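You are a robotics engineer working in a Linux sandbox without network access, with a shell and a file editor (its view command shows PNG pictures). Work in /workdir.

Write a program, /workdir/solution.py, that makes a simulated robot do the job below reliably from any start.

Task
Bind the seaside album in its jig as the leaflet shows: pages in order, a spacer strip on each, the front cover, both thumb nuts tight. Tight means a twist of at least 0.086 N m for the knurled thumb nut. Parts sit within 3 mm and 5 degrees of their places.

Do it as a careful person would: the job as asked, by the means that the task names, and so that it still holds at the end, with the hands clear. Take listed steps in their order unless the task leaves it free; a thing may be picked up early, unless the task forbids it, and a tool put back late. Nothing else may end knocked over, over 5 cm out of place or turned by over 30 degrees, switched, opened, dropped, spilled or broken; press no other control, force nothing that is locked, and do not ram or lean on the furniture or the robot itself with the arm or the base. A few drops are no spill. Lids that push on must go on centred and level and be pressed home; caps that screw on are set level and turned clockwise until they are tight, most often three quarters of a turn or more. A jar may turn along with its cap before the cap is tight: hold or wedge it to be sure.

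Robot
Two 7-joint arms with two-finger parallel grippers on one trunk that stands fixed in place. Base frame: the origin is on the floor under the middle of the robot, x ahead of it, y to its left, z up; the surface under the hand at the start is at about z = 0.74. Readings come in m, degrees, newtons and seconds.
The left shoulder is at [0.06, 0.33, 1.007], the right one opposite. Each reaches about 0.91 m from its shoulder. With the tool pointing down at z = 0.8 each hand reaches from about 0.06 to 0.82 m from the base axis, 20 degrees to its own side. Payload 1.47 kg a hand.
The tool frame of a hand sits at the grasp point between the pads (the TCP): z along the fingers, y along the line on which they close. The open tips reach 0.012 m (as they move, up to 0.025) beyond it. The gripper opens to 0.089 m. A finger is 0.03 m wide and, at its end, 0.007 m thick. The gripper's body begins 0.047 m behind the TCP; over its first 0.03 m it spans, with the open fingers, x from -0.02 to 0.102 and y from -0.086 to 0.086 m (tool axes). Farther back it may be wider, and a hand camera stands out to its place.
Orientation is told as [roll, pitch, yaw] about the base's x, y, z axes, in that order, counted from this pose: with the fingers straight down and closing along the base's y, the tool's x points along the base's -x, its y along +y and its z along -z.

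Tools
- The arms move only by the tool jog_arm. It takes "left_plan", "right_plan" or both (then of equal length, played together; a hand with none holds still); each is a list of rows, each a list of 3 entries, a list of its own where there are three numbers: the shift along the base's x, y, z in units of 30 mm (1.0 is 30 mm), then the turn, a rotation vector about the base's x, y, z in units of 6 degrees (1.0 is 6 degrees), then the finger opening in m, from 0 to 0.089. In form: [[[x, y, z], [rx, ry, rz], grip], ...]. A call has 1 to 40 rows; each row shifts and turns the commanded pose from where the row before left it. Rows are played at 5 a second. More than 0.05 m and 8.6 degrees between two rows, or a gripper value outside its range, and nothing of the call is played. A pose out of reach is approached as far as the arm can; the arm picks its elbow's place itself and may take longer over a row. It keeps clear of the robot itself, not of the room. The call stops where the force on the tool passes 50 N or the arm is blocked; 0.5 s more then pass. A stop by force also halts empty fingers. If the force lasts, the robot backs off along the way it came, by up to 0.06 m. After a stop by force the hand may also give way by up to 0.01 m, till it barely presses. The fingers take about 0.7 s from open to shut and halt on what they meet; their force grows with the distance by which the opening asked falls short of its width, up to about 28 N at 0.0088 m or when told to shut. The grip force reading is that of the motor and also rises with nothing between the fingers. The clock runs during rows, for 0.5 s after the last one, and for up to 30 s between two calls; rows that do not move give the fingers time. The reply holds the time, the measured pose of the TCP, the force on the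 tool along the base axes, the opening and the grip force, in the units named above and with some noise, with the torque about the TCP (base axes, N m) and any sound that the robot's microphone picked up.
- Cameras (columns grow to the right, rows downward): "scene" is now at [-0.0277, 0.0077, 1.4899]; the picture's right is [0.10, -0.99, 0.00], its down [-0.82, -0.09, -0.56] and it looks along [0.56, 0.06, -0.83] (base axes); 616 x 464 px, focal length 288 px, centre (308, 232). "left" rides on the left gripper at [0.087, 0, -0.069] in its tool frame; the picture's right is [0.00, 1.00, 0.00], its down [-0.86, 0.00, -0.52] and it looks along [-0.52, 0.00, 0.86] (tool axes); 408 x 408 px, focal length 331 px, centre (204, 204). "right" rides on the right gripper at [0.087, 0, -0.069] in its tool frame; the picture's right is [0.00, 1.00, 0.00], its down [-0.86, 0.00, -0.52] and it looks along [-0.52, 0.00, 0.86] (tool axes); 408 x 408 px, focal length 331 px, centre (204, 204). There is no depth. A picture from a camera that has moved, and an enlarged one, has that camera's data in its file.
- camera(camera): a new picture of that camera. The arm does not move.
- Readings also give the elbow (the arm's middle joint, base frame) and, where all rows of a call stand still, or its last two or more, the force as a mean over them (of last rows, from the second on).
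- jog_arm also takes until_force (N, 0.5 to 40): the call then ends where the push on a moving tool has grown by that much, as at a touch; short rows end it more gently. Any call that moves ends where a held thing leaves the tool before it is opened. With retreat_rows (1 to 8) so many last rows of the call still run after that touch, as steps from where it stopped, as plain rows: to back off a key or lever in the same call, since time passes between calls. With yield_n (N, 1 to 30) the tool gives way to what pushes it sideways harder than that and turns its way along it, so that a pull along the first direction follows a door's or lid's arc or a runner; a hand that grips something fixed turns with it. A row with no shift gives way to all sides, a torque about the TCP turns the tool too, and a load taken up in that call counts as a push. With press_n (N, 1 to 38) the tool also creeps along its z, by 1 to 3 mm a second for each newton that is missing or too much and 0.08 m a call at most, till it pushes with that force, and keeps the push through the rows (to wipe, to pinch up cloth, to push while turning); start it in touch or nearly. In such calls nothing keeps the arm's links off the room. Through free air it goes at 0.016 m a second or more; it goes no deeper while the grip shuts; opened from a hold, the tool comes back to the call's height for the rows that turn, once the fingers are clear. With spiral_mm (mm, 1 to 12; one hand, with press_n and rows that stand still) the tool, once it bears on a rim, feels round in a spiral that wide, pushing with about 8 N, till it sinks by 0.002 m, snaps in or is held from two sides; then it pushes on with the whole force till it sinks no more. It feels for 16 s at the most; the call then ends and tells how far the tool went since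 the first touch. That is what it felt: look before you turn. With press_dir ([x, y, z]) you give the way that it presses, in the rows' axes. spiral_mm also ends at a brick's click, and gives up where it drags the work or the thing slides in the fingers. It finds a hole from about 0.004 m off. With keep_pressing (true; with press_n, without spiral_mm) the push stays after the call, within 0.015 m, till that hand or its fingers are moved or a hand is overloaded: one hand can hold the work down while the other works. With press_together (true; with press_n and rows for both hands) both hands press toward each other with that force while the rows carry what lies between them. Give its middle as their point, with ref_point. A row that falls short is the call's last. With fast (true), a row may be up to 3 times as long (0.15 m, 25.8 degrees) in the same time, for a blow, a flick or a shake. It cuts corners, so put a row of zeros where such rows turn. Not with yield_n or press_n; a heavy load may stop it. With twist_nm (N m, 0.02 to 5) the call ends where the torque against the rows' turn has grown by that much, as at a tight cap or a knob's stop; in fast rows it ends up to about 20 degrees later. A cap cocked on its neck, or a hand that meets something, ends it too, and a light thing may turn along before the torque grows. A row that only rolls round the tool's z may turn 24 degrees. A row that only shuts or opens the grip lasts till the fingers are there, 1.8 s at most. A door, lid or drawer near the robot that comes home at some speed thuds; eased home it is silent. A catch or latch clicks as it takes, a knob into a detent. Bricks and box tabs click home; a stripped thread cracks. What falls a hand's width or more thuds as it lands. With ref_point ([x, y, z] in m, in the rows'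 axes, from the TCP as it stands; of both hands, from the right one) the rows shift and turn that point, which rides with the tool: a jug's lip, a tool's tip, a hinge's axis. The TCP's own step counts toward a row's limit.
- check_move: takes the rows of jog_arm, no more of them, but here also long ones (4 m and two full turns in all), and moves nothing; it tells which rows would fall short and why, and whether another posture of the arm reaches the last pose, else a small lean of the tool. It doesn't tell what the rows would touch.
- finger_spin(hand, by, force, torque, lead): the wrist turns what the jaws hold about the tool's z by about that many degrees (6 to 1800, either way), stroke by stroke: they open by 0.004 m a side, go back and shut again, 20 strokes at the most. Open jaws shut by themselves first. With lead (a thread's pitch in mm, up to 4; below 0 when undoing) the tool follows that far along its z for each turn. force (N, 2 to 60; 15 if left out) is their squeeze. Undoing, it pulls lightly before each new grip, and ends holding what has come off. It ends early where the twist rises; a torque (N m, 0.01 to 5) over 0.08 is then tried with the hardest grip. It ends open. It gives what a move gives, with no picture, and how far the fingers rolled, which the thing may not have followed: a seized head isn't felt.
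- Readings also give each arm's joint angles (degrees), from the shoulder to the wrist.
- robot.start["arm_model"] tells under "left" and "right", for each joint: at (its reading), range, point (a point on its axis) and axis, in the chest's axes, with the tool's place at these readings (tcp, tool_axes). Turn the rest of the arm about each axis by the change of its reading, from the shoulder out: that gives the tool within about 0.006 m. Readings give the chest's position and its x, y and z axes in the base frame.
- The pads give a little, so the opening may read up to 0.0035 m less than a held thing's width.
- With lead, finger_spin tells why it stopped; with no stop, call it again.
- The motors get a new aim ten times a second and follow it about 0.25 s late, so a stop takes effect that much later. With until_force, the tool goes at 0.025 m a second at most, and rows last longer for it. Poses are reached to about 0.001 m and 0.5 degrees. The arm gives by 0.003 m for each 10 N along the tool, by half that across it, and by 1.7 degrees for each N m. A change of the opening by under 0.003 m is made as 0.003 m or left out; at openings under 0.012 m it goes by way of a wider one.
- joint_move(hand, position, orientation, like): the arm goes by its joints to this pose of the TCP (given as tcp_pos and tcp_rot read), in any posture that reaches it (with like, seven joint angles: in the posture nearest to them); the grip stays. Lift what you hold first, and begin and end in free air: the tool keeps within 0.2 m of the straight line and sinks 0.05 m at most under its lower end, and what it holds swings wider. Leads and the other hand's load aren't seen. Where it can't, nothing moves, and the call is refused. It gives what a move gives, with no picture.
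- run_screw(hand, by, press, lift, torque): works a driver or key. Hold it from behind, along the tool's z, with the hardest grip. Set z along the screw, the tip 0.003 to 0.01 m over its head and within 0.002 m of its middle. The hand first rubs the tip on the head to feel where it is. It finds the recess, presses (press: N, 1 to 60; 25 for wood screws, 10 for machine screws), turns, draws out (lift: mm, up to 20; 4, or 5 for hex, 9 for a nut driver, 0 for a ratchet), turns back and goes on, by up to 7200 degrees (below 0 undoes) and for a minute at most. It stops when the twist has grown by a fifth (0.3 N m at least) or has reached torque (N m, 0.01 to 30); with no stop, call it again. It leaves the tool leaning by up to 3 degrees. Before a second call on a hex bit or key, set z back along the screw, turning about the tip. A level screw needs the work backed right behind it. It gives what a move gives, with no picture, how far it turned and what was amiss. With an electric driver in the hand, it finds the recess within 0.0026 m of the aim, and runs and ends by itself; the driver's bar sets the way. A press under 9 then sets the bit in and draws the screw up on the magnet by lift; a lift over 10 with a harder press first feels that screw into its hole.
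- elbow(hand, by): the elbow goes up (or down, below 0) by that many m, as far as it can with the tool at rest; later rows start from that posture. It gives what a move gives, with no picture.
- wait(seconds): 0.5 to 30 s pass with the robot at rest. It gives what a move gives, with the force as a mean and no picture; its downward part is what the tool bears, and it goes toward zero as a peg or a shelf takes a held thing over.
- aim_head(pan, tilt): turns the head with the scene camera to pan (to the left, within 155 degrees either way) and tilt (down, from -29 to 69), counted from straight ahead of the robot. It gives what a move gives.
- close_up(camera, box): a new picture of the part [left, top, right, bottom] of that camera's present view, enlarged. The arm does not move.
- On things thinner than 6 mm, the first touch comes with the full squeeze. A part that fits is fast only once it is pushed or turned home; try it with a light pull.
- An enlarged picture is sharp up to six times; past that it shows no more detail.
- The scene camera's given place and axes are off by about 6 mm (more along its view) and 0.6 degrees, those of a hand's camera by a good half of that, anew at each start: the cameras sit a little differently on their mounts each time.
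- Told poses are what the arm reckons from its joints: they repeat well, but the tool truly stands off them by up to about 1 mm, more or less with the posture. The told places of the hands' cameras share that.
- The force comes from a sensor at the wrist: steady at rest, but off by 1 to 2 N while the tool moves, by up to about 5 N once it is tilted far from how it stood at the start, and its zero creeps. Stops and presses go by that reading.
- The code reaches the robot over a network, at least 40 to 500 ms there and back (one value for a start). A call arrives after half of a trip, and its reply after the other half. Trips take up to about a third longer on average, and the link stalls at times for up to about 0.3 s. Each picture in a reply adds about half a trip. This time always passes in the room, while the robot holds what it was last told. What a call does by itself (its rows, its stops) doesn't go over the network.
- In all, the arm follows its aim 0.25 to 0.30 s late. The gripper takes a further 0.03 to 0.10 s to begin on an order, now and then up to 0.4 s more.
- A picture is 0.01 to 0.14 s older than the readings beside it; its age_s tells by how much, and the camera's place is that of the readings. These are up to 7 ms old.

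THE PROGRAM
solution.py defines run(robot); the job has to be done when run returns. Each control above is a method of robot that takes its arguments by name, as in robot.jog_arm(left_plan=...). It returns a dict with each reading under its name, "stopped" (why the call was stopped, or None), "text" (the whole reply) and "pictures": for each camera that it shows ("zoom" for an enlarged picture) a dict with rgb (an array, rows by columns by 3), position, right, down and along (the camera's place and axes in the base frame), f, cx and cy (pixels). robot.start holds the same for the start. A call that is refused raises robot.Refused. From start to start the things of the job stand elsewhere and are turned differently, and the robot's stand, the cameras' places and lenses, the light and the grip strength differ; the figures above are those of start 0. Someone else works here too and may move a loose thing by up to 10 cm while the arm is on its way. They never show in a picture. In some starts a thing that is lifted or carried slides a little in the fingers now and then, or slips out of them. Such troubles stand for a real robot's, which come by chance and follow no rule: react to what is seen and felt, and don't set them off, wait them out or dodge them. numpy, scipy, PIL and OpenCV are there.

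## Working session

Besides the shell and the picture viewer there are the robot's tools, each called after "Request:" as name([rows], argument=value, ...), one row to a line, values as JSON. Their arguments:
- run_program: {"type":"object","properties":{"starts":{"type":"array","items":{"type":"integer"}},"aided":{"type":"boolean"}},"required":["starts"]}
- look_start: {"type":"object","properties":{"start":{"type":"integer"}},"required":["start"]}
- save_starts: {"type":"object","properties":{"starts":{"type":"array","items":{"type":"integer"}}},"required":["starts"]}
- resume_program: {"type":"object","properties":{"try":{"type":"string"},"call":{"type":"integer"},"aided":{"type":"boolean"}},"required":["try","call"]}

Start 0 reads:
time: 0.0
left_tcp_pos: [0.4349, 0.1582, 1.0139]
left_tcp_rot: [-0.1, -0.1, 0.1]
left_wrist_force: [0.0, 0.0, 0.0]
left_ft_torque: [0.0, 0.0, 0.0]
left_gripper_width: 0.0887
left_grasp_force: 0.0
left_joint angles: [40.3, -12.9, -14.3, 122.4, -3.3, 70.1, -152.4]
left_elbow: [0.0559, 0.35, 1.3039]
right_tcp_pos: [0.4062, -0.2216, 1.038]
right_tcp_rot: [-0.1, 0.0, 0.0]
right_wrist_force: [0.0, 0.0, 0.0]
right_ft_torque: [0.0, 0.0, 0.0]
right_gripper_width: 0.0887
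right_grasp_force: 0.1
right_joint angles: [78.1, -36.5, -46.3, 126.1, -25.8, 81.9, -138.1]
right_elbow: [0.0669, -0.4799, 1.264]
chest position: [0.0, -0.0001, 1.007]
chest axes: [[1.0, 0.0004, 0.0], [-0.0004, 1.0, 0.0], [0.0, 0.0, 1.0]]
head pan, tilt: [5.9, 55.7]
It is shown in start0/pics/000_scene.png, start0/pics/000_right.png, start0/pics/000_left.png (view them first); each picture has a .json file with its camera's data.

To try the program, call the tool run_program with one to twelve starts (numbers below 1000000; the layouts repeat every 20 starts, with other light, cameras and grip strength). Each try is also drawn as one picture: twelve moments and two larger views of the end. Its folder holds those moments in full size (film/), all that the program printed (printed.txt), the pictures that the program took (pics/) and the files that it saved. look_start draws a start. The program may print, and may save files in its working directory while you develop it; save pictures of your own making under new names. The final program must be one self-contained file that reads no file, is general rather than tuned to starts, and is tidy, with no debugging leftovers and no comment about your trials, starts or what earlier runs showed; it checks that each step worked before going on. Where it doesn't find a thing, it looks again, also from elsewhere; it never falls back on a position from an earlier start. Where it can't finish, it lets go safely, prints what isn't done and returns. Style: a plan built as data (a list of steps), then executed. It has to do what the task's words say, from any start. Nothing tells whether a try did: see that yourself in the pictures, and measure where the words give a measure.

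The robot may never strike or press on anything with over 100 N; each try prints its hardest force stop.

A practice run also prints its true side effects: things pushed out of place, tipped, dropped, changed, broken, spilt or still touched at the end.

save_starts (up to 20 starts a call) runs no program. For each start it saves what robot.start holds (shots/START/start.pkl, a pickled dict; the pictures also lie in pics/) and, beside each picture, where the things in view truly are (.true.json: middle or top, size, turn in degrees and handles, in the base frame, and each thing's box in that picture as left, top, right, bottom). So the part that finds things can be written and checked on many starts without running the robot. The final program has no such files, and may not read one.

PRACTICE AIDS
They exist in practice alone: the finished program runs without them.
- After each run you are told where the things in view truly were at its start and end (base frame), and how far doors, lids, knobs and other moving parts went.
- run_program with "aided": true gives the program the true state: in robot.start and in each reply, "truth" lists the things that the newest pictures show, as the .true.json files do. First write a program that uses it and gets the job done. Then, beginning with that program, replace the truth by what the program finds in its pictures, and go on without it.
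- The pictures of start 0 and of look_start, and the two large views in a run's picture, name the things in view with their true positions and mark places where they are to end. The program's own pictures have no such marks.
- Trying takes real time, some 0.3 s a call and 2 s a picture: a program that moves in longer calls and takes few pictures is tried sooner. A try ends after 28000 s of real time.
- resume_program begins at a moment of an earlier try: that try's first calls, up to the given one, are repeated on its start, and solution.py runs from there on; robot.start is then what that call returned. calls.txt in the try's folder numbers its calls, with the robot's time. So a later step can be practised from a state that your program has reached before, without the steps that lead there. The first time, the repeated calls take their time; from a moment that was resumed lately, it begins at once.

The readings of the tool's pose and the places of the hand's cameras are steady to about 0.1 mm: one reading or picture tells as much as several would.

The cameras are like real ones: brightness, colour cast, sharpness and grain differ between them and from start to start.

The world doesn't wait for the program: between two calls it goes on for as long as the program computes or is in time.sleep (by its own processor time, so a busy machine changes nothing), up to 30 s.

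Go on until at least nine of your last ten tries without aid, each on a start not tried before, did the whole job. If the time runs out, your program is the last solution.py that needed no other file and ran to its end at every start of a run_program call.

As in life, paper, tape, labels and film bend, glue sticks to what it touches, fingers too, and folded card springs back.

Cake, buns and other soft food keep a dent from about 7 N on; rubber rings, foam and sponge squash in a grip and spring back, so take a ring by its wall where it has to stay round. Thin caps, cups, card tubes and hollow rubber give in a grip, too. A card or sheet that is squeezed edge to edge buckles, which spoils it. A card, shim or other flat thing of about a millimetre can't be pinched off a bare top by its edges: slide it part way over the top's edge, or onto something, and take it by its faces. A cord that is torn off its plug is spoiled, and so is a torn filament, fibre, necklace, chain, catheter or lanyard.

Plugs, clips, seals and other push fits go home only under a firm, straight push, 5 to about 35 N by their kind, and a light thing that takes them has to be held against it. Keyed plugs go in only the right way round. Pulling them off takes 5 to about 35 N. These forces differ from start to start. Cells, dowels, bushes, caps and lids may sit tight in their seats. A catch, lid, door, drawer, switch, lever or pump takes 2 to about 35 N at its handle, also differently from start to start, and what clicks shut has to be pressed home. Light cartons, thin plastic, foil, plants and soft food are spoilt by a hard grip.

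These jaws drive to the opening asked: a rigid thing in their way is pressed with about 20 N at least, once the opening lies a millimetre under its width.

```bash
cd /workdir; ls -laR . | head -50; cat start0/pics/*.json
```

```text
.:
total 16
drwxr-xr-x  4 agent agent 4096 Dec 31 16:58 .
drwxr-xr-x 22 root  root  4096 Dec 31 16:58 ..
drwxr-xr-x  2 agent agent 4096 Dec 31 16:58 pics
drwxr-xr-x  3 agent agent 4096 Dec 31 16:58 start0

./pics:
total 8
drwxr-xr-x 2 agent agent 4096 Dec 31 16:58 .
drwxr-xr-x 4 agent agent 4096 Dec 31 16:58 ..

./start0:
total 12
drwxr-xr-x 3 agent agent 4096 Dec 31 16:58 .
drwxr-xr-x 4 agent agent 4096 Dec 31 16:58 ..
drwxr-xr-x 2 agent agent 4096 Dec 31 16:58 pics

./start0/pics:
total 936
drwxr-xr-x 2 agent agent   4096 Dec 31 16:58 .
drwxr-xr-x 3 agent agent   4096 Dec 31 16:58 ..
-rw-r--r-- 1 agent agent    196 Jan  1  1970 000_left.json
-rw-r--r-- 1 agent agent 272652 Jan  1  1970 000_left.png
-rw-r--r-- 1 agent agent    198 Jan  1  1970 000_right.json
-rw-r--r-- 1 agent agent 220230 Jan  1  1970 000_right.png
-rw-r--r-- 1 agent agent    199 Jan  1  1970 000_scene.json
-rw-r--r-- 1 agent agent 439006 Jan  1  1970 000_scene.png
{"position": [0.3489, 0.1591, 1.083], "right": [-0.0041, 1.0, -0.0034], "down": [0.8556, 0.0053, 0.5177], "along": [0.5177, -0.0009, -0.8556], "f": 330.6, "cx": 204.0, "cy": 204.0, "age_s": 0.035}{"position": [0.3185, -0.2204, 1.1073], "right": [-0.0017, 1.0, -0.0043], "down": [0.8561, 0.0036, 0.5168], "along": [0.5168, -0.0029, -0.8561], "f": 330.6, "cx": 204.0, "cy": 204.0, "age_s": 0.043}{"position": [-0.0277, 0.0077, 1.4899], "right": [0.1035, -0.9946, 0.0], "down": [-0.8217, -0.0855, -0.5634], "along": [0.5604, 0.0583, -0.8262], "f": 288.1, "cx": 308.0, "cy": 232.0, "age_s": 0.044}
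```

View /workdir/start0/pics/000_scene.png

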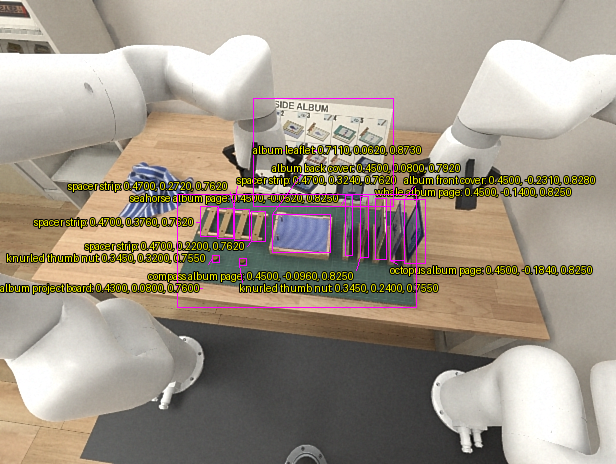

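View /workdir/start0/pics/000_left.png

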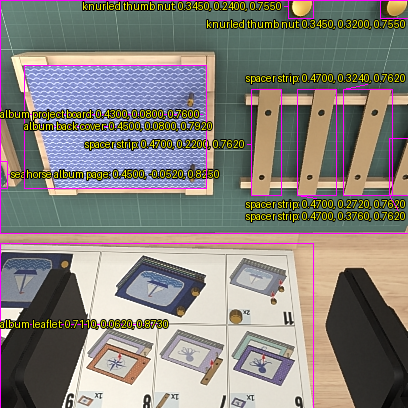

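View /workdir/start0/pics/000_right.png

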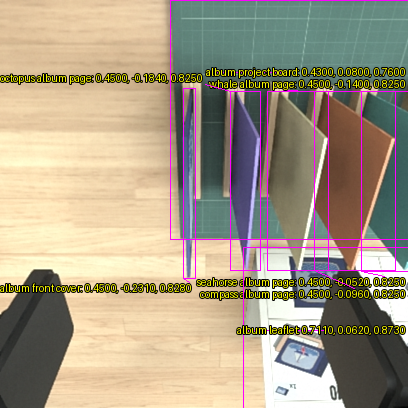

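Request:
save_starts(starts=[0,1,2,3,4,5,6,7,8,9,10,11,12,13,14,15,16,17,18,19])

```text
shots/0: start.pkl, pics/000_scene.true.json, pics/000_right.true.json, pics/000_left.true.json
shots/1: start.pkl, pics/000_scene.true.json, pics/000_right.true.json, pics/000_left.true.json
shots/2: start.pkl, pics/000_scene.true.json, pics/000_right.true.json, pics/000_left.true.json
shots/3: start.pkl, pics/000_scene.true.json, pics/000_right.true.json, pics/000_left.true.json
shots/4: start.pkl, pics/000_scene.true.json, pics/000_right.true.json, pics/000_left.true.json
shots/5: start.pkl, pics/000_scene.true.json, pics/000_right.true.json, pics/000_left.true.json
shots/6: start.pkl, pics/000_scene.true.json, pics/000_right.true.json, pics/000_left.true.json
shots/7: start.pkl, pics/000_scene.true.json, pics/000_right.true.json, pics/000_left.true.json
shots/8: start.pkl, pics/000_scene.true.json, pics/000_right.true.json, pics/000_left.true.json
shots/9: start.pkl, pics/000_scene.true.json, pics/000_right.true.json, pics/000_left.true.json
shots/10: start.pkl, pics/000_scene.true.json, pics/000_right.true.json, pics/000_left.true.json
shots/11: start.pkl, pics/000_scene.true.json, pics/000_right.true.json, pics/000_left.true.json
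shots/12: start.pkl, pics/000_scene.true.json, pics/000_right.true.json, pics/000_left.true.json
shots/13: start.pkl, pics/000_scene.true.json, pics/000_right.true.json, pics/000_left.true.json
shots/14: start.pkl, pics/000_scene.true.json, pics/000_right.true.json, pics/000_left.true.json
shots/15: start.pkl, pics/000_scene.true.json, pics/000_right.true.json, pics/000_left.true.json
shots/16: start.pkl, pics/000_scene.true.json, pics/000_right.true.json, pics/000_left.true.json
shots/17: start.pkl, pics/000_scene.true.json, pics/000_right.true.json, pics/000_left.true.json
shots/18: start.pkl, pics/000_scene.true.json, pics/000_right.true.json, pics/000_left.true.json
shots/19: start.pkl, pics/000_scene.true.json, pics/000_right.true.json, pics/000_left.true.json
```

```bash
cd /workdir; nproc; free -g; python3 -c "import numpy, scipy, cv2, PIL, sys; print(sys.version, numpy.__version__, scipy.__version__, cv2.__version__, PIL.__version__)"; pip list 2>/dev/null | head -80
```

```text
2
               total        used        free      shared  buff/cache   available
Mem:               3           0           3           0           0           3
Swap:              0           0           0
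3.13.15 (main, Aug  5 2026, 12:25:43) [GCC 15.3.0] 2.3.5 1.16.1 4.12.0 12.3.0
```

```bash
cd /workdir; ls -R shots/0; cat shots/0/pics/000_scene.true.json; echo; python3 -c "
import pickle
s=pickle.load(open('shots/0/start.pkl','rb'))
for k,v in s.items():
    if k=='pictures':
        for c,p in v.items(): print(c,{a:(b.shape if a=='rgb' else b) for a,b in p.items()})
    else: print(k,repr(v))
"
```

```text
shots/0:
pics
start.pkl

shots/0/pics:
000_left.json
000_left.png
000_left.true.json
000_right.json
000_right.png
000_right.true.json
000_scene.json
000_scene.png
000_scene.true.json
{"time_s": 0.0, "things": [{"name": "whale album page", "centre": [0.45, -0.14, 0.825], "size": [0.152, 0.114, 0.005], "yaw": 90.0, "tilt": 91, "foot_top_z": [0.749, 0.901], "box": [375, 198, 386, 259]}, {"name": "spacer strip", "centre": [0.47, 0.22, 0.762], "size": [0.02, 0.114, 0.003], "yaw": -90.0, "tilt": 0, "foot_top_z": [0.761, 0.764], "box": [251, 211, 265, 241]}, {"name": "seahorse album page", "centre": [0.45, -0.052, 0.825], "size": [0.152, 0.114, 0.005], "yaw": 90.0, "tilt": 91, "foot_top_z": [0.749, 0.901], "box": [345, 195, 352, 255]}, {"name": "spacer strip", "centre": [0.47, 0.272, 0.762], "size": [0.02, 0.114, 0.003], "yaw": -90.0, "tilt": 0, "foot_top_z": [0.761, 0.764], "box": [234, 209, 249, 240]}, {"name": "octopus album page", "centre": [0.45, -0.184, 0.825], "size": [0.152, 0.114, 0.005], "yaw": 90.0, "tilt": 91, "foot_top_z": [0.749, 0.901], "box": [390, 199, 404, 260]}, {"name": "spacer strip", "centre": [0.47, 0.324, 0.762], "size": [0.02, 0.114, 0.003], "yaw": -90.0, "tilt": 0, "foot_top_z": [0.761, 0.764], "box": [217, 208, 233, 238]}, {"name": "compass album page", "centre": [0.45, -0.096, 0.825], "size": [0.152, 0.114, 0.005], "yaw": 90.0, "tilt": 91, "foot_top_z":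 [0.749, 0.901], "box": [360, 196, 368, 257]}, {"name": "spacer strip", "centre": [0.47, 0.376, 0.762], "size": [0.02, 0.114, 0.003], "yaw": -90.0, "tilt": 0, "foot_top_z": [0.761, 0.764], "box": [200, 206, 218, 236]}, {"name": "album front cover", "centre": [0.45, -0.231, 0.828], "size": [0.158, 0.12, 0.003], "yaw": -3.0, "tilt": 90, "foot_top_z": [0.749, 0.907], "box": [404, 199, 425, 263]}, {"name": "knurled thumb nut", "centre": [0.345, 0.24, 0.755], "size": [0.018, 0.018, 0.013], "yaw": 90.0, "tilt": 0, "foot_top_z": [0.749, 0.762], "box": [239, 258, 246, 265]}, {"name": "knurled thumb nut", "centre": [0.345, 0.32, 0.755], "size": [0.018, 0.018, 0.013], "yaw": 90.0, "tilt": 0, "foot_top_z": [0.749, 0.762], "box": [212, 255, 219, 262]}, {"name": "album back cover", "centre": [0.45, 0.08, 0.792], "size": [0.158, 0.12, 0.035], "yaw": -90.0, "tilt": 0, "foot_top_z": [0.775, 0.81], "box": [272, 214, 330, 252]}, {"name": "album project board", "centre": [0.43, 0.08, 0.76], "size": [0.66, 0.32, 0.04], "yaw": -90.0, "tilt": 0, "foot_top_z": [0.74, 0.78], "box": [177, 194, 416, 307]}, {"name": "album leaflet", "centre": [0.711, 0.062, 0.873], "size": [0.42, 0.193, 0.265], "yaw": -92.0, "tilt": 0, "foot_top_z": [0.74, 1.005], "box": [253, 98, 393, 206]}]}
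stopped None
text 'time: 0.0\nleft_tcp_pos: [0.4349, 0.1582, 1.0139]\nleft_tcp_rot: [-0.1, -0.1, 0.1]\nleft_wrist_force: [0.0, 0.0, 0.0]\nleft_ft_torque: [0.0, 0.0, 0.0]\nleft_gripper_width: 0.0887\nleft_grasp_force: 0.0\nleft_joint angles: [40.3, -12.9, -14.3, 122.4, -3.3, 70.1, -152.4]\nleft_elbow: [0.0559, 0.35, 1.3039]\nright_tcp_pos: [0.4062, -0.2216, 1.038]\nright_tcp_rot: [-0.1, 0.0, 0.0]\nright_wrist_force: [0.0, 0.0, 0.0]\nright_ft_torque: [0.0, 0.0, 0.0]\nright_gripper_width: 0.0887\nright_grasp_force: 0.1\nright_joint angles: [78.1, -36.5, -46.3, 126.1, -25.8, 81.9, -138.1]\nright_elbow: [0.0669, -0.4799, 1.264]\nchest position: [0.0, -0.0001, 1.007]\nchest axes: [[1.0, 0.0004, 0.0], [-0.0004, 1.0, 0.0], [0.0, 0.0, 1.0]]\nhead pan, tilt: [5.9, 55.7]'
time 0.0
left_tcp_pos [0.4349, 0.1582, 1.0139]
left_tcp_rot [-0.1, -0.1, 0.1]
left_wrist_force [0.0, 0.0, 0.0]
left_ft_torque [0.0, 0.0, 0.0]
left_gripper_width 0.0887
left_grasp_force 0.0
left_joint angles [40.3, -12.9, -14.3, 122.4, -3.3, 70.1, -152.4]
left_elbow [0.0559, 0.35, 1.3039]
right_tcp_pos [0.4062, -0.2216, 1.038]
right_tcp_rot [-0.1, 0.0, 0.0]
right_wrist_force [0.0, 0.0, 0.0]
right_ft_torque [0.0, 0.0, 0.0]
right_gripper_width 0.0887
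right_grasp_force 0.1
right_joint angles [78.1, -36.5, -46.3, 126.1, -25.8, 81.9, -138.1]
right_elbow [0.0669, -0.4799, 1.264]
chest position [0.0, -0.0001, 1.007]
chest axes [[1.0, 0.0004, 0.0], [-0.0004, 1.0, 0.0], [0.0, 0.0, 1.0]]
head pan, tilt [5.9, 55.7]
scene {'position': array([-0.0277,  0.0077,  1.4899]), 'right': array([ 0.1035, -0.9946,  0.    ]), 'down': array([-0.8217, -0.0855, -0.5634]), 'along': array([ 0.5604,  0.0583, -0.8262]), 'f': 288.1, 'cx': 308.0, 'cy': 232.0, 'age_s': 0.044, 'rgb': (464, 616, 3)}
right {'position': array([ 0.3185, -0.2204,  1.1073]), 'right': array([-0.0017,  1.    , -0.0043]), 'down': array([0.8561, 0.0036, 0.5168]), 'along': array([ 0.5168, -0.0029, -0.8561]), 'f': 330.6, 'cx': 204.0, 'cy': 204.0, 'age_s': 0.043, 'rgb': (408, 408, 3)}
left {'position': array([0.3489, 0.1591, 1.083 ]), 'right': array([-0.0041,  1.    , -0.0034]), 'down': array([0.8556, 0.0053, 0.5177]), 'along': array([ 0.5177, -0.0009, -0.8556]), 'f': 330.6, 'cx': 204.0, 'cy': 204.0, 'age_s': 0.035, 'rgb': (408, 408, 3)}
arm_model {'left': {'at': [40.31, -12.94, -14.3, 122.44, -3.34, 70.05, -152.39], 'range': [[-175.0, 175.0], [-116.0, 118.0], [-175.0, 175.0], [-3.0, 181.0], [-175.0, 175.0], [-95.0, 178.0], [-175.0, 175.0]], 'point': [[0.06, 0.33, 0.0], [0.06, 0.33, 0.0], [0.01, 0.3725, 0.2856], [0.0562, 0.3503, 0.297], [0.3673, 0.1934, 0.2534], [0.3673, 0.1934, 0.2534], [0.4349, 0.1582, 0.1566]], 'axis': [[0.0, 0.0, -1.0], [0.6469, 0.7626, 0.0], [0.1708, -0.1449, -0.9746], [0.4432, 0.8947, -0.0553], [-0.8343, 0.4343, 0.3395], [0.4616, 0.8871, -0.0005], [-0.0013, 0.0012, 1.0]], 'slides': [False, False, False, False, False, False, False], 'tcp': [0.435, 0.158, 0.0068], 'tool_axes': [[-1.0, -0.0021, -0.0013], [-0.0021, 1.0, -0.0012], [0.0013, -0.0012, -1.0]]}, 'right':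 {'at': [78.05, -36.49, -46.33, 126.06, -25.83, 81.93, -138.13], 'range': [[-175.0, 175.0], [-116.0, 118.0], [-175.0, 175.0], [-3.0, 181.0], [-175.0, 175.0], [-95.0, 178.0], [-175.0, 175.0]], 'point': [[0.06, -0.33, 0.0], [0.06, -0.33, 0.0], [0.0239, -0.5005, 0.2356], [0.0671, -0.4798, 0.2571], [0.3495, -0.2721, 0.2778], [0.3495, -0.2721, 0.2778], [0.4061, -0.2215, 0.1808]], 'axis': [[0.0, 0.0, 1.0], [-0.9783, 0.207, 0.0], [-0.1231, -0.5818, 0.804], [-0.5552, 0.7119, 0.4301], [0.7374, 0.6605, -0.1413], [-0.6673, 0.7448, -0.0013], [0.0002, -0.0016, -1.0]], 'slides': [False, False, False, False, False, False, False], 'tcp': [0.4061, -0.2218, 0.031], 'tool_axes': [[-1.0, 0.0002, -0.0002], [0.0002, 1.0, -0.0016], [0.0002, -0.0016, -1.0]]}}
```

```bash
cd /workdir; python3 -c "
import pickle, json
for i in range(20):
    s=pickle.load(open(f'shots/{i}/start.pkl','rb'))
    t=json.load(open(f'shots/{i}/pics/000_scene.true.json'))
    print('==',i, s['left_tcp_pos'], s['left_tcp_rot'], s['right_tcp_pos'], s['right_tcp_rot'], s['chest position'], s['head pan, tilt'], s['pictures']['left']['f'], s['pictures']['scene']['f'])
    for th in sorted(t['things'],key=lambda a:a['name']):
        print('   ',th['name'],th['centre'],th['size'],th['yaw'],th['tilt'],th['foot_top_z'])
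" | head -130
```

```text
== 0 [0.4349, 0.1582, 1.0139] [-0.1, -0.1, 0.1] [0.4062, -0.2216, 1.038] [-0.1, 0.0, 0.0] [0.0, -0.0001, 1.007] [5.9, 55.7] 330.6 288.1
    album back cover [0.45, 0.08, 0.792] [0.158, 0.12, 0.035] -90.0 0 [0.775, 0.81]
    album front cover [0.45, -0.231, 0.828] [0.158, 0.12, 0.003] -3.0 90 [0.749, 0.907]
    album leaflet [0.711, 0.062, 0.873] [0.42, 0.193, 0.265] -92.0 0 [0.74, 1.005]
    album project board [0.43, 0.08, 0.76] [0.66, 0.32, 0.04] -90.0 0 [0.74, 0.78]
    compass album page [0.45, -0.096, 0.825] [0.152, 0.114, 0.005] 90.0 91 [0.749, 0.901]
    knurled thumb nut [0.345, 0.24, 0.755] [0.018, 0.018, 0.013] 90.0 0 [0.749, 0.762]
    knurled thumb nut [0.345, 0.32, 0.755] [0.018, 0.018, 0.013] 90.0 0 [0.749, 0.762]
    octopus album page [0.45, -0.184, 0.825] [0.152, 0.114, 0.005] 90.0 91 [0.749, 0.901]
    seahorse album page [0.45, -0.052, 0.825] [0.152, 0.114, 0.005] 90.0 91 [0.749, 0.901]
    spacer strip [0.47, 0.22, 0.762] [0.02, 0.114, 0.003] -90.0 0 [0.761, 0.764]
    spacer strip [0.47, 0.272, 0.762] [0.02, 0.114, 0.003] -90.0 0 [0.761, 0.764]
    spacer strip [0.47, 0.324, 0.762] [0.02, 0.114, 0.003] -90.0 0 [0.761, 0.764]
    spacer strip [0.47, 0.376, 0.762] [0.02, 0.114, 0.003] -90.0 0 [0.761, 0.764]
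    whale album page [0.45, -0.14, 0.825] [0.152, 0.114, 0.005] 90.0 91 [0.749, 0.901]
== 1 [0.3901, 0.0407, 1.0698] [-0.1, -0.1, 0.1] [0.3839, -0.4137, 1.0582] [0.0, 0.0, 0.0] [0.0002, -0.0001, 1.0071] [-9.3, 58.2] 330.6 288.3
    album back cover [0.4, -0.02, 0.792] [0.158, 0.12, 0.035] -90.0 0 [0.775, 0.81]
    album front cover [0.4, -0.331, 0.828] [0.158, 0.12, 0.003] -3.0 90 [0.749, 0.907]
    album leaflet [0.655, -0.036, 0.873] [0.42, 0.193, 0.265] -89.0 0 [0.74, 1.005]
    album project board [0.38, -0.02, 0.76] [0.66, 0.32, 0.04] -90.0 0 [0.74, 0.78]
    compass album page [0.4, -0.196, 0.825] [0.152, 0.114, 0.005] 90.0 91 [0.749, 0.901]
    knurled thumb nut [0.295, 0.14, 0.755] [0.018, 0.018, 0.013] 90.0 0 [0.749, 0.762]
    knurled thumb nut [0.295, 0.22, 0.755] [0.018, 0.018, 0.013] 90.0 0 [0.749, 0.762]
    octopus album page [0.4, -0.284, 0.825] [0.152, 0.114, 0.005] 90.0 91 [0.749, 0.901]
    seahorse album page [0.4, -0.152, 0.825] [0.152, 0.114, 0.005] 90.0 91 [0.749, 0.901]
    spacer strip [0.42, 0.12, 0.762] [0.02, 0.114, 0.003] -90.0 0 [0.761, 0.764]
    spacer strip [0.42, 0.172, 0.762] [0.02, 0.114, 0.003] -90.0 0 [0.761, 0.764]
    spacer strip [0.42, 0.224, 0.762] [0.02, 0.114, 0.003] -90.0 0 [0.761, 0.764]
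    spacer strip [0.42, 0.276, 0.762] [0.02, 0.114, 0.003] -90.0 0 [0.761, 0.764]
    whale album page [0.4, -0.24, 0.825] [0.152, 0.114, 0.005] 90.0 91 [0.749, 0.901]
== 2 [0.46, 0.0526, 1.0098] [0.0, 0.0, 0.1] [0.3837, -0.2574, 1.0751] [0.1, 0.0, 0.0] [0.0, -0.0001, 1.007] [-2.0, 53.3] 330.6 275.2
    album back cover [0.5, -0.02, 0.792] [0.158, 0.12, 0.035] -90.0 0 [0.775, 0.81]
    album front cover [0.5, -0.329, 0.828] [0.158, 0.12, 0.003] 90.0 91 [0.749, 0.907]
    album leaflet [0.762, 0.017, 0.873] [0.42, 0.193, 0.265] -89.0 0 [0.74, 1.005]
    album project board [0.48, -0.02, 0.76] [0.66, 0.32, 0.04] -90.0 0 [0.74, 0.78]
    compass album page [0.5, -0.196, 0.825] [0.152, 0.114, 0.005] 90.0 92 [0.749, 0.901]
    knurled thumb nut [0.381, 0.148, 0.755] [0.018, 0.018, 0.013] -85.0 0 [0.749, 0.762]
    knurled thumb nut [0.395, 0.231, 0.755] [0.018, 0.018, 0.013] -111.0 0 [0.749, 0.762]
    octopus album page [0.5, -0.284, 0.825] [0.152, 0.114, 0.005] 90.0 91 [0.749, 0.901]
    seahorse album page [0.5, -0.152, 0.825] [0.152, 0.114, 0.005] 90.0 91 [0.749, 0.901]
    spacer strip [0.52, 0.12, 0.762] [0.02, 0.114, 0.003] -90.0 0 [0.761, 0.764]
    spacer strip [0.52, 0.172, 0.762] [0.02, 0.114, 0.003] -90.0 0 [0.761, 0.764]
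    spacer strip [0.52, 0.224, 0.762] [0.02, 0.114, 0.003] -90.0 0 [0.761, 0.764]
    spacer strip [0.52, 0.276, 0.762] [0.02, 0.114, 0.003] -90.0 0 [0.761, 0.764]
    whale album page [0.5, -0.24, 0.825] [0.152, 0.114, 0.005] 90.0 91 [0.749, 0.901]
== 3 [0.4625, -0.0154, 1.0272] [0.0, 0.0, 0.0] [0.3893, -0.4416, 1.1167] [0.0, 0.0, 0.0] [-0.0001, 0.0, 1.007] [-3.1, 58.5] 330.6 317.3
    album back cover [0.4, -0.02, 0.792] [0.158, 0.12, 0.035] -90.0 0 [0.775, 0.81]
    album front cover [0.4, -0.331, 0.828] [0.158, 0.12, 0.003] -3.0 90 [0.749, 0.907]
    album leaflet [0.664, -0.019, 0.873] [0.42, 0.193, 0.265] -91.0 0 [0.74, 1.005]
    album project board [0.38, -0.02, 0.76] [0.66, 0.32, 0.04] -90.0 0 [0.74, 0.78]
    compass album page [0.4, -0.196, 0.825] [0.152, 0.114, 0.005] 90.0 91 [0.749, 0.901]
    knurled thumb nut [0.295, 0.14, 0.755] [0.018, 0.018, 0.013] 90.0 0 [0.749, 0.762]
    knurled thumb nut [0.295, 0.22, 0.755] [0.018, 0.018, 0.013] 90.0 0 [0.749, 0.762]
    octopus album page [0.4, -0.284, 0.825] [0.152, 0.114, 0.005] 90.0 91 [0.749, 0.901]
    seahorse album page [0.4, -0.152, 0.825] [0.152, 0.114, 0.005] 90.0 91 [0.749, 0.901]
    spacer strip [0.42, 0.12, 0.762] [0.02, 0.114, 0.003] -90.0 0 [0.761, 0.764]
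    spacer strip [0.42, 0.172, 0.762] [0.02, 0.114, 0.003] -90.0 0 [0.761, 0.764]
    spacer strip [0.42, 0.224, 0.762] [0.02, 0.114, 0.003] -90.0 0 [0.761, 0.764]
    spacer strip [0.42, 0.276, 0.762] [0.02, 0.114, 0.003] -90.0 0 [0.761, 0.764]
    whale album page [0.4, -0.24, 0.825] [0.152, 0.114, 0.005] 90.0 91 [0.749, 0.901]
== 4 [0.4893, 0.0057, 1.0183] [0.1, -0.1, 0.1] [0.4731, -0.4328, 1.0265] [0.0, 0.0, 0.0] [-0.0001, -0.0, 1.007] [-7.4, 58.2] 330.6 304.5
    album back cover [0.4, -0.02, 0.792] [0.158, 0.12, 0.035] -90.0 0 [0.775, 0.81]
    album front cover [0.4, -0.331, 0.828] [0.158, 0.12, 0.003] -3.0 90 [0.749, 0.907]
    album leaflet [0.659, 0.016, 0.873] [0.42, 0.193, 0.265] -92.0 0 [0.74, 1.005]
    album project board [0.38, -0.02, 0.76] [0.66, 0.32, 0.04] -90.0 0 [0.74, 0.78]
    compass album page [0.4, -0.196, 0.825] [0.152, 0.114, 0.005] 90.0 91 [0.749, 0.901]
    knurled thumb nut [0.295, 0.14, 0.755] [0.018, 0.018, 0.013] 90.0 0 [0.749, 0.762]
    knurled thumb nut [0.295, 0.22, 0.755] [0.018, 0.018, 0.013] 90.0 0 [0.749, 0.762]
    octopus album page [0.4, -0.284, 0.825] [0.152, 0.114, 0.005] 90.0 91 [0.749, 0.901]
    seahorse album page [0.4, -0.152, 0.825] [0.152, 0.114, 0.005] 90.0 91 [0.749, 0.901]
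    spacer strip [0.42, 0.12, 0.762] [0.02, 0.114, 0.003] -90.0 0 [0.761, 0.764]
    spacer strip [0.42, 0.172, 0.762] [0.02, 0.114, 0.003] -90.0 0 [0.761, 0.764]
    spacer strip [0.42, 0.224, 0.762] [0.02, 0.114, 0.003] -90.0 0 [0.761, 0.764]
    spacer strip [0.42, 0.276, 0.762] [0.02, 0.114, 0.003] -90.0 0 [0.761, 0.764]
    whale album page [0.4, -0.24, 0.825] [0.152, 0.114, 0.005] 90.0 91 [0.749, 0.901]
== 5 [0.4627, 0.0168, 1.0507] [0.0, -0.1, 0.0] [0.4535, -0.4076, 1.025] [0.0, 0.1, 0.1] [0.0001, 0.0, 1.007] [-3.2, 59.0] 330.6 295.7
    album back cover [0.4, -0.02, 0.792] [0.158, 0.12, 0.035] -90.0 0 [0.775, 0.81]
    album front cover [0.4, -0.331, 0.828] [0.158, 0.12, 0.003] -3.0 90 [0.749, 0.907]
    album leaflet [0.658, -0.06, 0.873] [0.42, 0.193, 0.265] -88.0 0 [0.74, 1.005]
    album project board [0.38, -0.02, 0.76] [0.66, 0.32, 0.04] -90.0 0 [0.74, 0.78]
    compass album page [0.4, -0.196, 0.825] [0.152, 0.114, 0.005] 90.0 92 [0.749, 0.901]
    knurled thumb nut [0.295, 0.14, 0.755] [0.018, 0.018, 0.013] 90.0 0 [0.749, 0.762]
    knurled thumb nut [0.294, 0.212, 0.755] [0.018, 0.018, 0.013] -166.0 0 [0.749, 0.762]
    octopus album page [0.4, -0.284, 0.825] [0.152, 0.114, 0.005] 90.0 91 [0.749, 0.901]
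    seahorse album page [0.4, -0.152, 0.825] [0.152, 0.114, 0.005] 90.0 91 [0.749, 0.901]
    spacer strip [0.42, 0.12, 0.762] [0.02, 0.114, 0.003] -90.0 0 [0.761, 0.764]
    spacer strip [0.42, 0.172, 0.762] [0.02, 0.114, 0.003] -90.0 0 [0.761, 0.764]
    spacer strip [0.42, 0.224, 0.762] [0.02, 0.114, 0.003] -90.0 0 [0.761, 0.764]
    spacer strip [0.42, 0.276, 0.762] [0.02, 0.114, 0.003] -90.0 0 [0.761, 0.764]
    whale album page [0.4, -0.24, 0.825] [0.152, 0.114, 0.005] 90.0 92 [0.749, 0.901]
== 6 [0.4433, 0.1344, 1.0429] [0.1, 0.0, 0.0] [0.3922, -0.2457, 1.0983] [-0.1, 0.0, 0.0] [-0.0001, 0.0, 1.0072] [4.6, 57.9] 330.6 251.8
    album back cover [0.4, 0.08, 0.792] [0.158, 0.12, 0.035] -90.0 0 [0.775, 0.81]
    album front cover [0.4, -0.231, 0.828] [0.158, 0.12, 0.003] -3.0 90 [0.749, 0.907]
    album leaflet [0.661, 0.046, 0.873] [0.42, 0.193, 0.265] -88.0 0 [0.74, 1.005]
    album project board [0.38, 0.08, 0.76] [0.66, 0.32, 0.04] -90.0 0 [0.74, 0.78]
    compass album page [0.4, -0.096, 0.825] [0.152, 0.114, 0.005] 90.0 91 [0.749, 0.901]
    knurled thumb nut [0.295, 0.24, 0.755] [0.018, 0.018, 0.013] 90.0 0 [0.749, 0.762]
    knurled thumb nut [0.295, 0.32, 0.755] [0.018, 0.018, 0.013] 90.0 0 [0.749, 0.762]
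    octopus album page [0.4, -0.184, 0.825] [0.152, 0.114, 0.005] 90.0 91 [0.749, 0.901]
    seahorse album page [0.4, -0.052, 0.825] [0.152, 0.114, 0.005] 90.0 91 [0.749, 0.901]
    spacer strip [0.42, 0.22, 0.762] [0.02, 0.114, 0.003] -90.0 0 [0.761, 0.764]
    spacer strip [0.42, 0.272, 0.762] [0.02, 0.114, 0.003] -90.0 0 [0.761, 0.764]
    spacer strip [0.42, 0.324, 0.762] [0.02, 0.114, 0.003] -90.0 0 [0.761, 0.764]
    spacer strip [0.42, 0.376, 0.762] [0.02, 0.114, 0.003] -90.0 0 [0.761, 0.764]
    whale album page [0.4, -0.14, 0.825] [0.152, 0.114, 0.005] 90.0 91 [0.749, 0.901]
== 7 [0.4494, 0.1105, 1.0383] [0.0, 0.0, 0.0] [0.4067, -0.3467, 1.031] [0.0, -0.1, 0.0] [0.0, 0.0, 1.007] [-0.4, 58.3] 330.6 289.3
    album back cover [0.4, 0.03, 0.792] [0.158, 0.12, 0.035] -90.0 0 [0.775, 0.81]
    album front cover [0.4, -0.281, 0.828] [0.158, 0.12, 0.003] -3.0 90 [0.749, 0.907]
    album leaflet [0.658, 0.047, 0.873] [0.42, 0.193, 0.265] -91.0 0 [0.74, 1.005]
    album project board [0.38, 0.03, 0.76] [0.66, 0.32, 0.04] -90.0 0 [0.74, 0.78]
    compass album page [0.4, -0.146, 0.825] [0.152, 0.114, 0.005] 90.0 92 [0.749, 0.901]
    knurled thumb nut [0.295, 0.19, 0.755] [0.018, 0.018, 0.013] 90.0 0 [0.749, 0.762]
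    knurled thumb nut [0.294, 0.28, 0.755] [0.018, 0.018, 0.013] 75.0 0 [0.749, 0.762]
    octopus album page [0.4, -0.234, 0.825] [0.152, 0.114, 0.005] 90.0 91 [0.749, 0.901]
    seahorse album page [0.4, -0.102, 0.825] [0.152, 0.114, 0.005] 90.0 91 [0.749, 0.901]
    spacer strip [0.42, 0.17, 0.762] [0.02, 0.114, 0.003] -90.0 0 [0.761, 0.764]
    spacer strip [0.42, 0.222, 0.762] [0.02, 0.114, 0.003] -90.0 0 [0.761, 0.764]
    spacer strip [0.42, 0.274, 0.762] [0.02, 0.114, 0.003] -90.0 0 [0.761, 0.764]
    spacer strip [0.42, 0.326, 0.762] [0.02, 0.114, 0.003] -90.0 0 [0.761, 0.764]
    whale album page [0.4, -0.19, 0.825] [0.152, 0.114, 0.005] 90.0 92 [0.749, 0.901]
== 8 [0.4475, 0.1179, 1.038] [0.0, 0.0, 0.0] [0.4215, -0.1923, 1.0347] [0.1, -0.1, 0.1] [-0.0, 0.0002, 1.007] [7.4, 58.0] 330.6 229.8
    album back cover [0.4, 0.08, 0.792] [0.158, 0.12, 0.035] -90.0 0 [0.775, 0.81]
    album front cover [0.4, -0.229, 0.828] [0.158, 0.12, 0.003] 90.0 91 [0.749, 0.907]
    album leaflet [0.664, 0.079, 0.873] [0.42, 0.193, 0.265] -91.0 0 [0.74, 1.005]
    album project board [0.38, 0.08, 0.76] [0.66, 0.32, 0.04] -90.0 0 [0.74, 0.78]
    compass album page [0.4, -0.096, 0.825] [0.152, 0.114, 0.005] 90.0 91 [0.749, 0.901]
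    octopus album page [0.4, -0.184, 0.825] [0.152, 0.114, 0.005] 90.0 92 [0.749, 0.901]
    seahorse album page [0.4, -0.052, 0.825] [0.152, 0.114, 0.005] 90.0 92 [0.749, 0.901]
    spacer strip [0.42, 0.22, 0.762] [0.02, 0.114, 0.003] -90.0 0 [0.761, 0.764]
    spacer strip [0.42, 0.272, 0.762] [0.02, 0.114, 0.003] -90.0 0 [0.761, 0.764]Traceback (most recent call last):
  File "<string>", line 8, in <module>
    print('   ',th['name'],th['centre'],th['size'],th['yaw'],th['tilt'],th['foot_top_z'])
    ~~~~~^^^^^^^^^^^^^^^^^^^^^^^^^^^^^^^^^^^^^^^^^^^^^^^^^^^^^^^^^^^^^^^^^^^^^^^^^^^^^^^^
BrokenPipeError: [Errno 32] Broken pipe
```

```bash
cd /workdir; mkdir -p view; python3 -c "
import pickle, numpy as np
from PIL import Image
for g in range(2):
  ims=[]
  for i in range(g*10,g*10+10):
    s=pickle.load(open(f'shots/{i}/start.pkl','rb'))
    ims.append(s['pictures']['scene']['rgb'])
  ims+= [ims[0]*0]*2
  M=np.vstack([np.hstack(ims[r*3:r*3+3]) for r in range(4)])
  Image.fromarray(M).save(f'view/scenes{g}.png')
"
```

```text
(no output)
```

```bash
cd /workdir; python3 -c "
import pickle, json, numpy as np
for i in range(20):
    s=pickle.load(open(f'shots/{i}/start.pkl','rb'))
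    th={}
    for c in ['scene','left','right']:
        for t in json.load(open(f'shots/{i}/pics/000_{c}.true.json'))['things']:
            th[(t['name'],tuple(t['centre']))]=t
    b=[t for t in th.values() if t['name']=='album back cover'][0]
    c=np.array(b['centre'])
    print(i,b['centre'],b['yaw'],' | '.join(t['name'].split()[0 if t['name'].split()[0]!='album' else 1][:4]+' %d,%d,%d'%(*np.round((np.array(t['centre'])-c)[:2]*1000),t['yaw']) for t in sorted(th.values(),key=lambda t:t['centre'][1]) if t['name'] not in ('album back cover',)))
"
```

```text
0 [0.45, 0.08, 0.792] -90.0 fron 0,-311,-3 | octo 0,-264,90 | whal 0,-220,90 | comp 0,-176,90 | seah 0,-132,90 | leaf 261,-18,-92 | proj -20,0,-90 | spac 20,140,-90 | knur -105,160,90 | spac 20,192,-90 | knur -105,240,90 | spac 20,244,-90 | spac 20,296,-90
1 [0.4, -0.02, 0.792] -90.0 fron 0,-311,-3 | octo 0,-264,90 | whal 0,-220,90 | comp 0,-176,90 | seah 0,-132,90 | leaf 255,-16,-89 | proj -20,0,-90 | spac 20,140,-90 | knur -105,160,90 | spac 20,192,-90 | knur -105,240,90 | spac 20,244,-90 | spac 20,296,-90
2 [0.5, -0.02, 0.792] -90.0 fron 0,-309,90 | octo 0,-264,90 | whal 0,-220,90 | comp 0,-176,90 | seah 0,-132,90 | proj -20,0,-90 | leaf 262,37,-89 | spac 20,140,-90 | knur -119,168,-85 | spac 20,192,-90 | spac 20,244,-90 | knur -105,251,-111 | spac 20,296,-90
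3 [0.4, -0.02, 0.792] -90.0 fron 0,-311,-3 | octo 0,-264,90 | whal 0,-220,90 | comp 0,-176,90 | seah 0,-132,90 | proj -20,0,-90 | leaf 264,1,-91 | spac 20,140,-90 | knur -105,160,90 | spac 20,192,-90 | knur -105,240,90 | spac 20,244,-90 | spac 20,296,-90
4 [0.4, -0.02, 0.792] -90.0 fron 0,-311,-3 | octo 0,-264,90 | whal 0,-220,90 | comp 0,-176,90 | seah 0,-132,90 | proj -20,0,-90 | leaf 259,36,-92 | spac 20,140,-90 | knur -105,160,90 | spac 20,192,-90 | knur -105,240,90 | spac 20,244,-90 | spac 20,296,-90
5 [0.4, -0.02, 0.792] -90.0 fron 0,-311,-3 | octo 0,-264,90 | whal 0,-220,90 | comp 0,-176,90 | seah 0,-132,90 | leaf 258,-40,-88 | proj -20,0,-90 | spac 20,140,-90 | knur -105,160,90 | spac 20,192,-90 | knur -106,232,-166 | spac 20,244,-90 | spac 20,296,-90
6 [0.4, 0.08, 0.792] -90.0 fron 0,-311,-3 | octo 0,-264,90 | whal 0,-220,90 | comp 0,-176,90 | seah 0,-132,90 | leaf 261,-34,-88 | proj -20,0,-90 | spac 20,140,-90 | knur -105,160,90 | spac 20,192,-90 | knur -105,240,90 | spac 20,244,-90 | spac 20,296,-90
7 [0.4, 0.03, 0.792] -90.0 fron 0,-311,-3 | octo 0,-264,90 | whal 0,-220,90 | comp 0,-176,90 | seah 0,-132,90 | proj -20,0,-90 | leaf 258,17,-91 | spac 20,140,-90 | knur -105,160,90 | spac 20,192,-90 | spac 20,244,-90 | knur -106,250,75 | spac 20,296,-90
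8 [0.4, 0.08, 0.792] -90.0 fron 0,-309,90 | octo 0,-264,90 | whal 0,-220,90 | comp 0,-176,90 | seah 0,-132,90 | leaf 264,-1,-91 | proj -20,0,-90 | spac 20,140,-90 | spac 20,192,-90 | spac 20,244,-90 | spac 20,296,-90
9 [0.4, 0.03, 0.792] -90.0 fron 0,-311,-3 | octo 0,-264,90 | whal 0,-220,90 | comp 0,-176,90 | seah 0,-132,90 | proj -20,0,-90 | leaf 259,48,-89 | spac 20,140,-90 | knur -105,160,90 | spac 20,192,-90 | spac 20,244,-90 | spac 20,296,-90
10 [0.65, 0.03, 0.792] -90.0 fron 0,-309,90 | octo 0,-264,90 | whal 0,-220,90 | comp 0,-176,90 | seah 0,-132,90 | proj -20,0,-90 | spac 20,140,-90 | knur -87,154,-48 | spac 20,192,-90 | knur -105,240,90 | spac 20,244,-90 | spac 20,296,-90
11 [0.55, 0.13, 0.792] -90.0 fron 0,-309,90 | octo 0,-264,90 | whal 0,-220,90 | comp 0,-176,90 | seah 0,-132,90 | proj -20,0,-90 | leaf 259,0,-90 | spac 20,140,-90 | knur -121,167,91 | spac 20,192,-90 | knur -105,240,90 | spac 20,244,-90 | spac 20,296,-90
12 [0.55, 0.13, 0.792] -90.0 fron 0,-311,-3 | octo 0,-264,90 | whal 0,-220,90 | comp 0,-176,90 | seah 0,-132,90 | leaf 261,-37,-92 | proj -20,0,-90 | spac 20,140,-90 | knur -105,160,90 | spac 20,192,-90 | spac 20,244,-90 | knur -89,251,-115 | spac 20,296,-90
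13 [0.4, 0.08, 0.792] -90.0 fron 0,-311,-3 | octo 0,-264,90 | whal 0,-220,90 | comp 0,-176,90 | seah 0,-132,90 | leaf 261,-13,-91 | proj -20,0,-90 | spac 20,140,-90 | knur -105,160,90 | spac 20,192,-90 | spac 20,244,-90 | knur -108,257,10 | spac 20,296,-90
14 [0.5, 0.03, 0.792] -90.0 fron 0,-309,90 | octo 0,-264,90 | whal 0,-220,90 | comp 0,-176,90 | seah 0,-132,90 | leaf 263,-26,-90 | proj -20,0,-90 | spac 20,140,-90 | knur -76,151,-49 | spac 20,192,-90 | spac 20,244,-90 | spac 20,296,-90
15 [0.65, 0.03, 0.792] -90.0 fron 0,-309,90 | octo 0,-264,90 | whal 0,-220,90 | comp 0,-176,90 | seah 0,-132,90 | proj -20,0,-90 | spac 20,140,-90 | knur -91,145,-103 | spac 20,192,-90 | knur -105,240,90 | spac 20,244,-90 | spac 20,296,-90
16 [0.45, -0.02, 0.792] -90.0 fron 0,-311,-3 | octo 0,-264,90 | whal 0,-220,90 | comp 0,-176,90 | seah 0,-132,90 | proj -20,0,-90 | leaf 256,15,-91 | spac 20,140,-90 | knur -105,160,90 | spac 20,192,-90 | knur -105,240,90 | spac 20,244,-90 | spac 20,296,-90
17 [0.55, 0.13, 0.792] -90.0 fron 0,-309,90 | octo 0,-264,90 | whal 0,-220,90 | comp 0,-176,90 | seah 0,-132,90 | proj -20,0,-90 | leaf 255,0,-90 | spac 20,140,-90 | knur -86,176,-107 | spac 20,192,-90 | knur -105,240,90 | spac 20,244,-90 | spac 20,296,-90
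18 [0.5, -0.07, 0.792] -90.0 fron 0,-311,-3 | octo 0,-264,90 | whal 0,-220,90 | comp 0,-176,90 | seah 0,-132,90 | proj -20,0,-90 | spac 20,140,-90 | knur -105,160,90 | spac 20,192,-90 | knur -105,240,90 | spac 20,244,-90 | spac 20,296,-90
19 [0.45, 0.08, 0.792] -90.0 fron 0,-311,-3 | octo 0,-264,90 | whal 0,-220,90 | comp 0,-176,90 | seah 0,-132,90 | proj -20,0,-90 | leaf 255,0,-90 | spac 20,140,-90 | knur -105,160,90 | spac 20,192,-90 | knur -105,240,90 | spac 20,244,-90 | spac 20,296,-90
```

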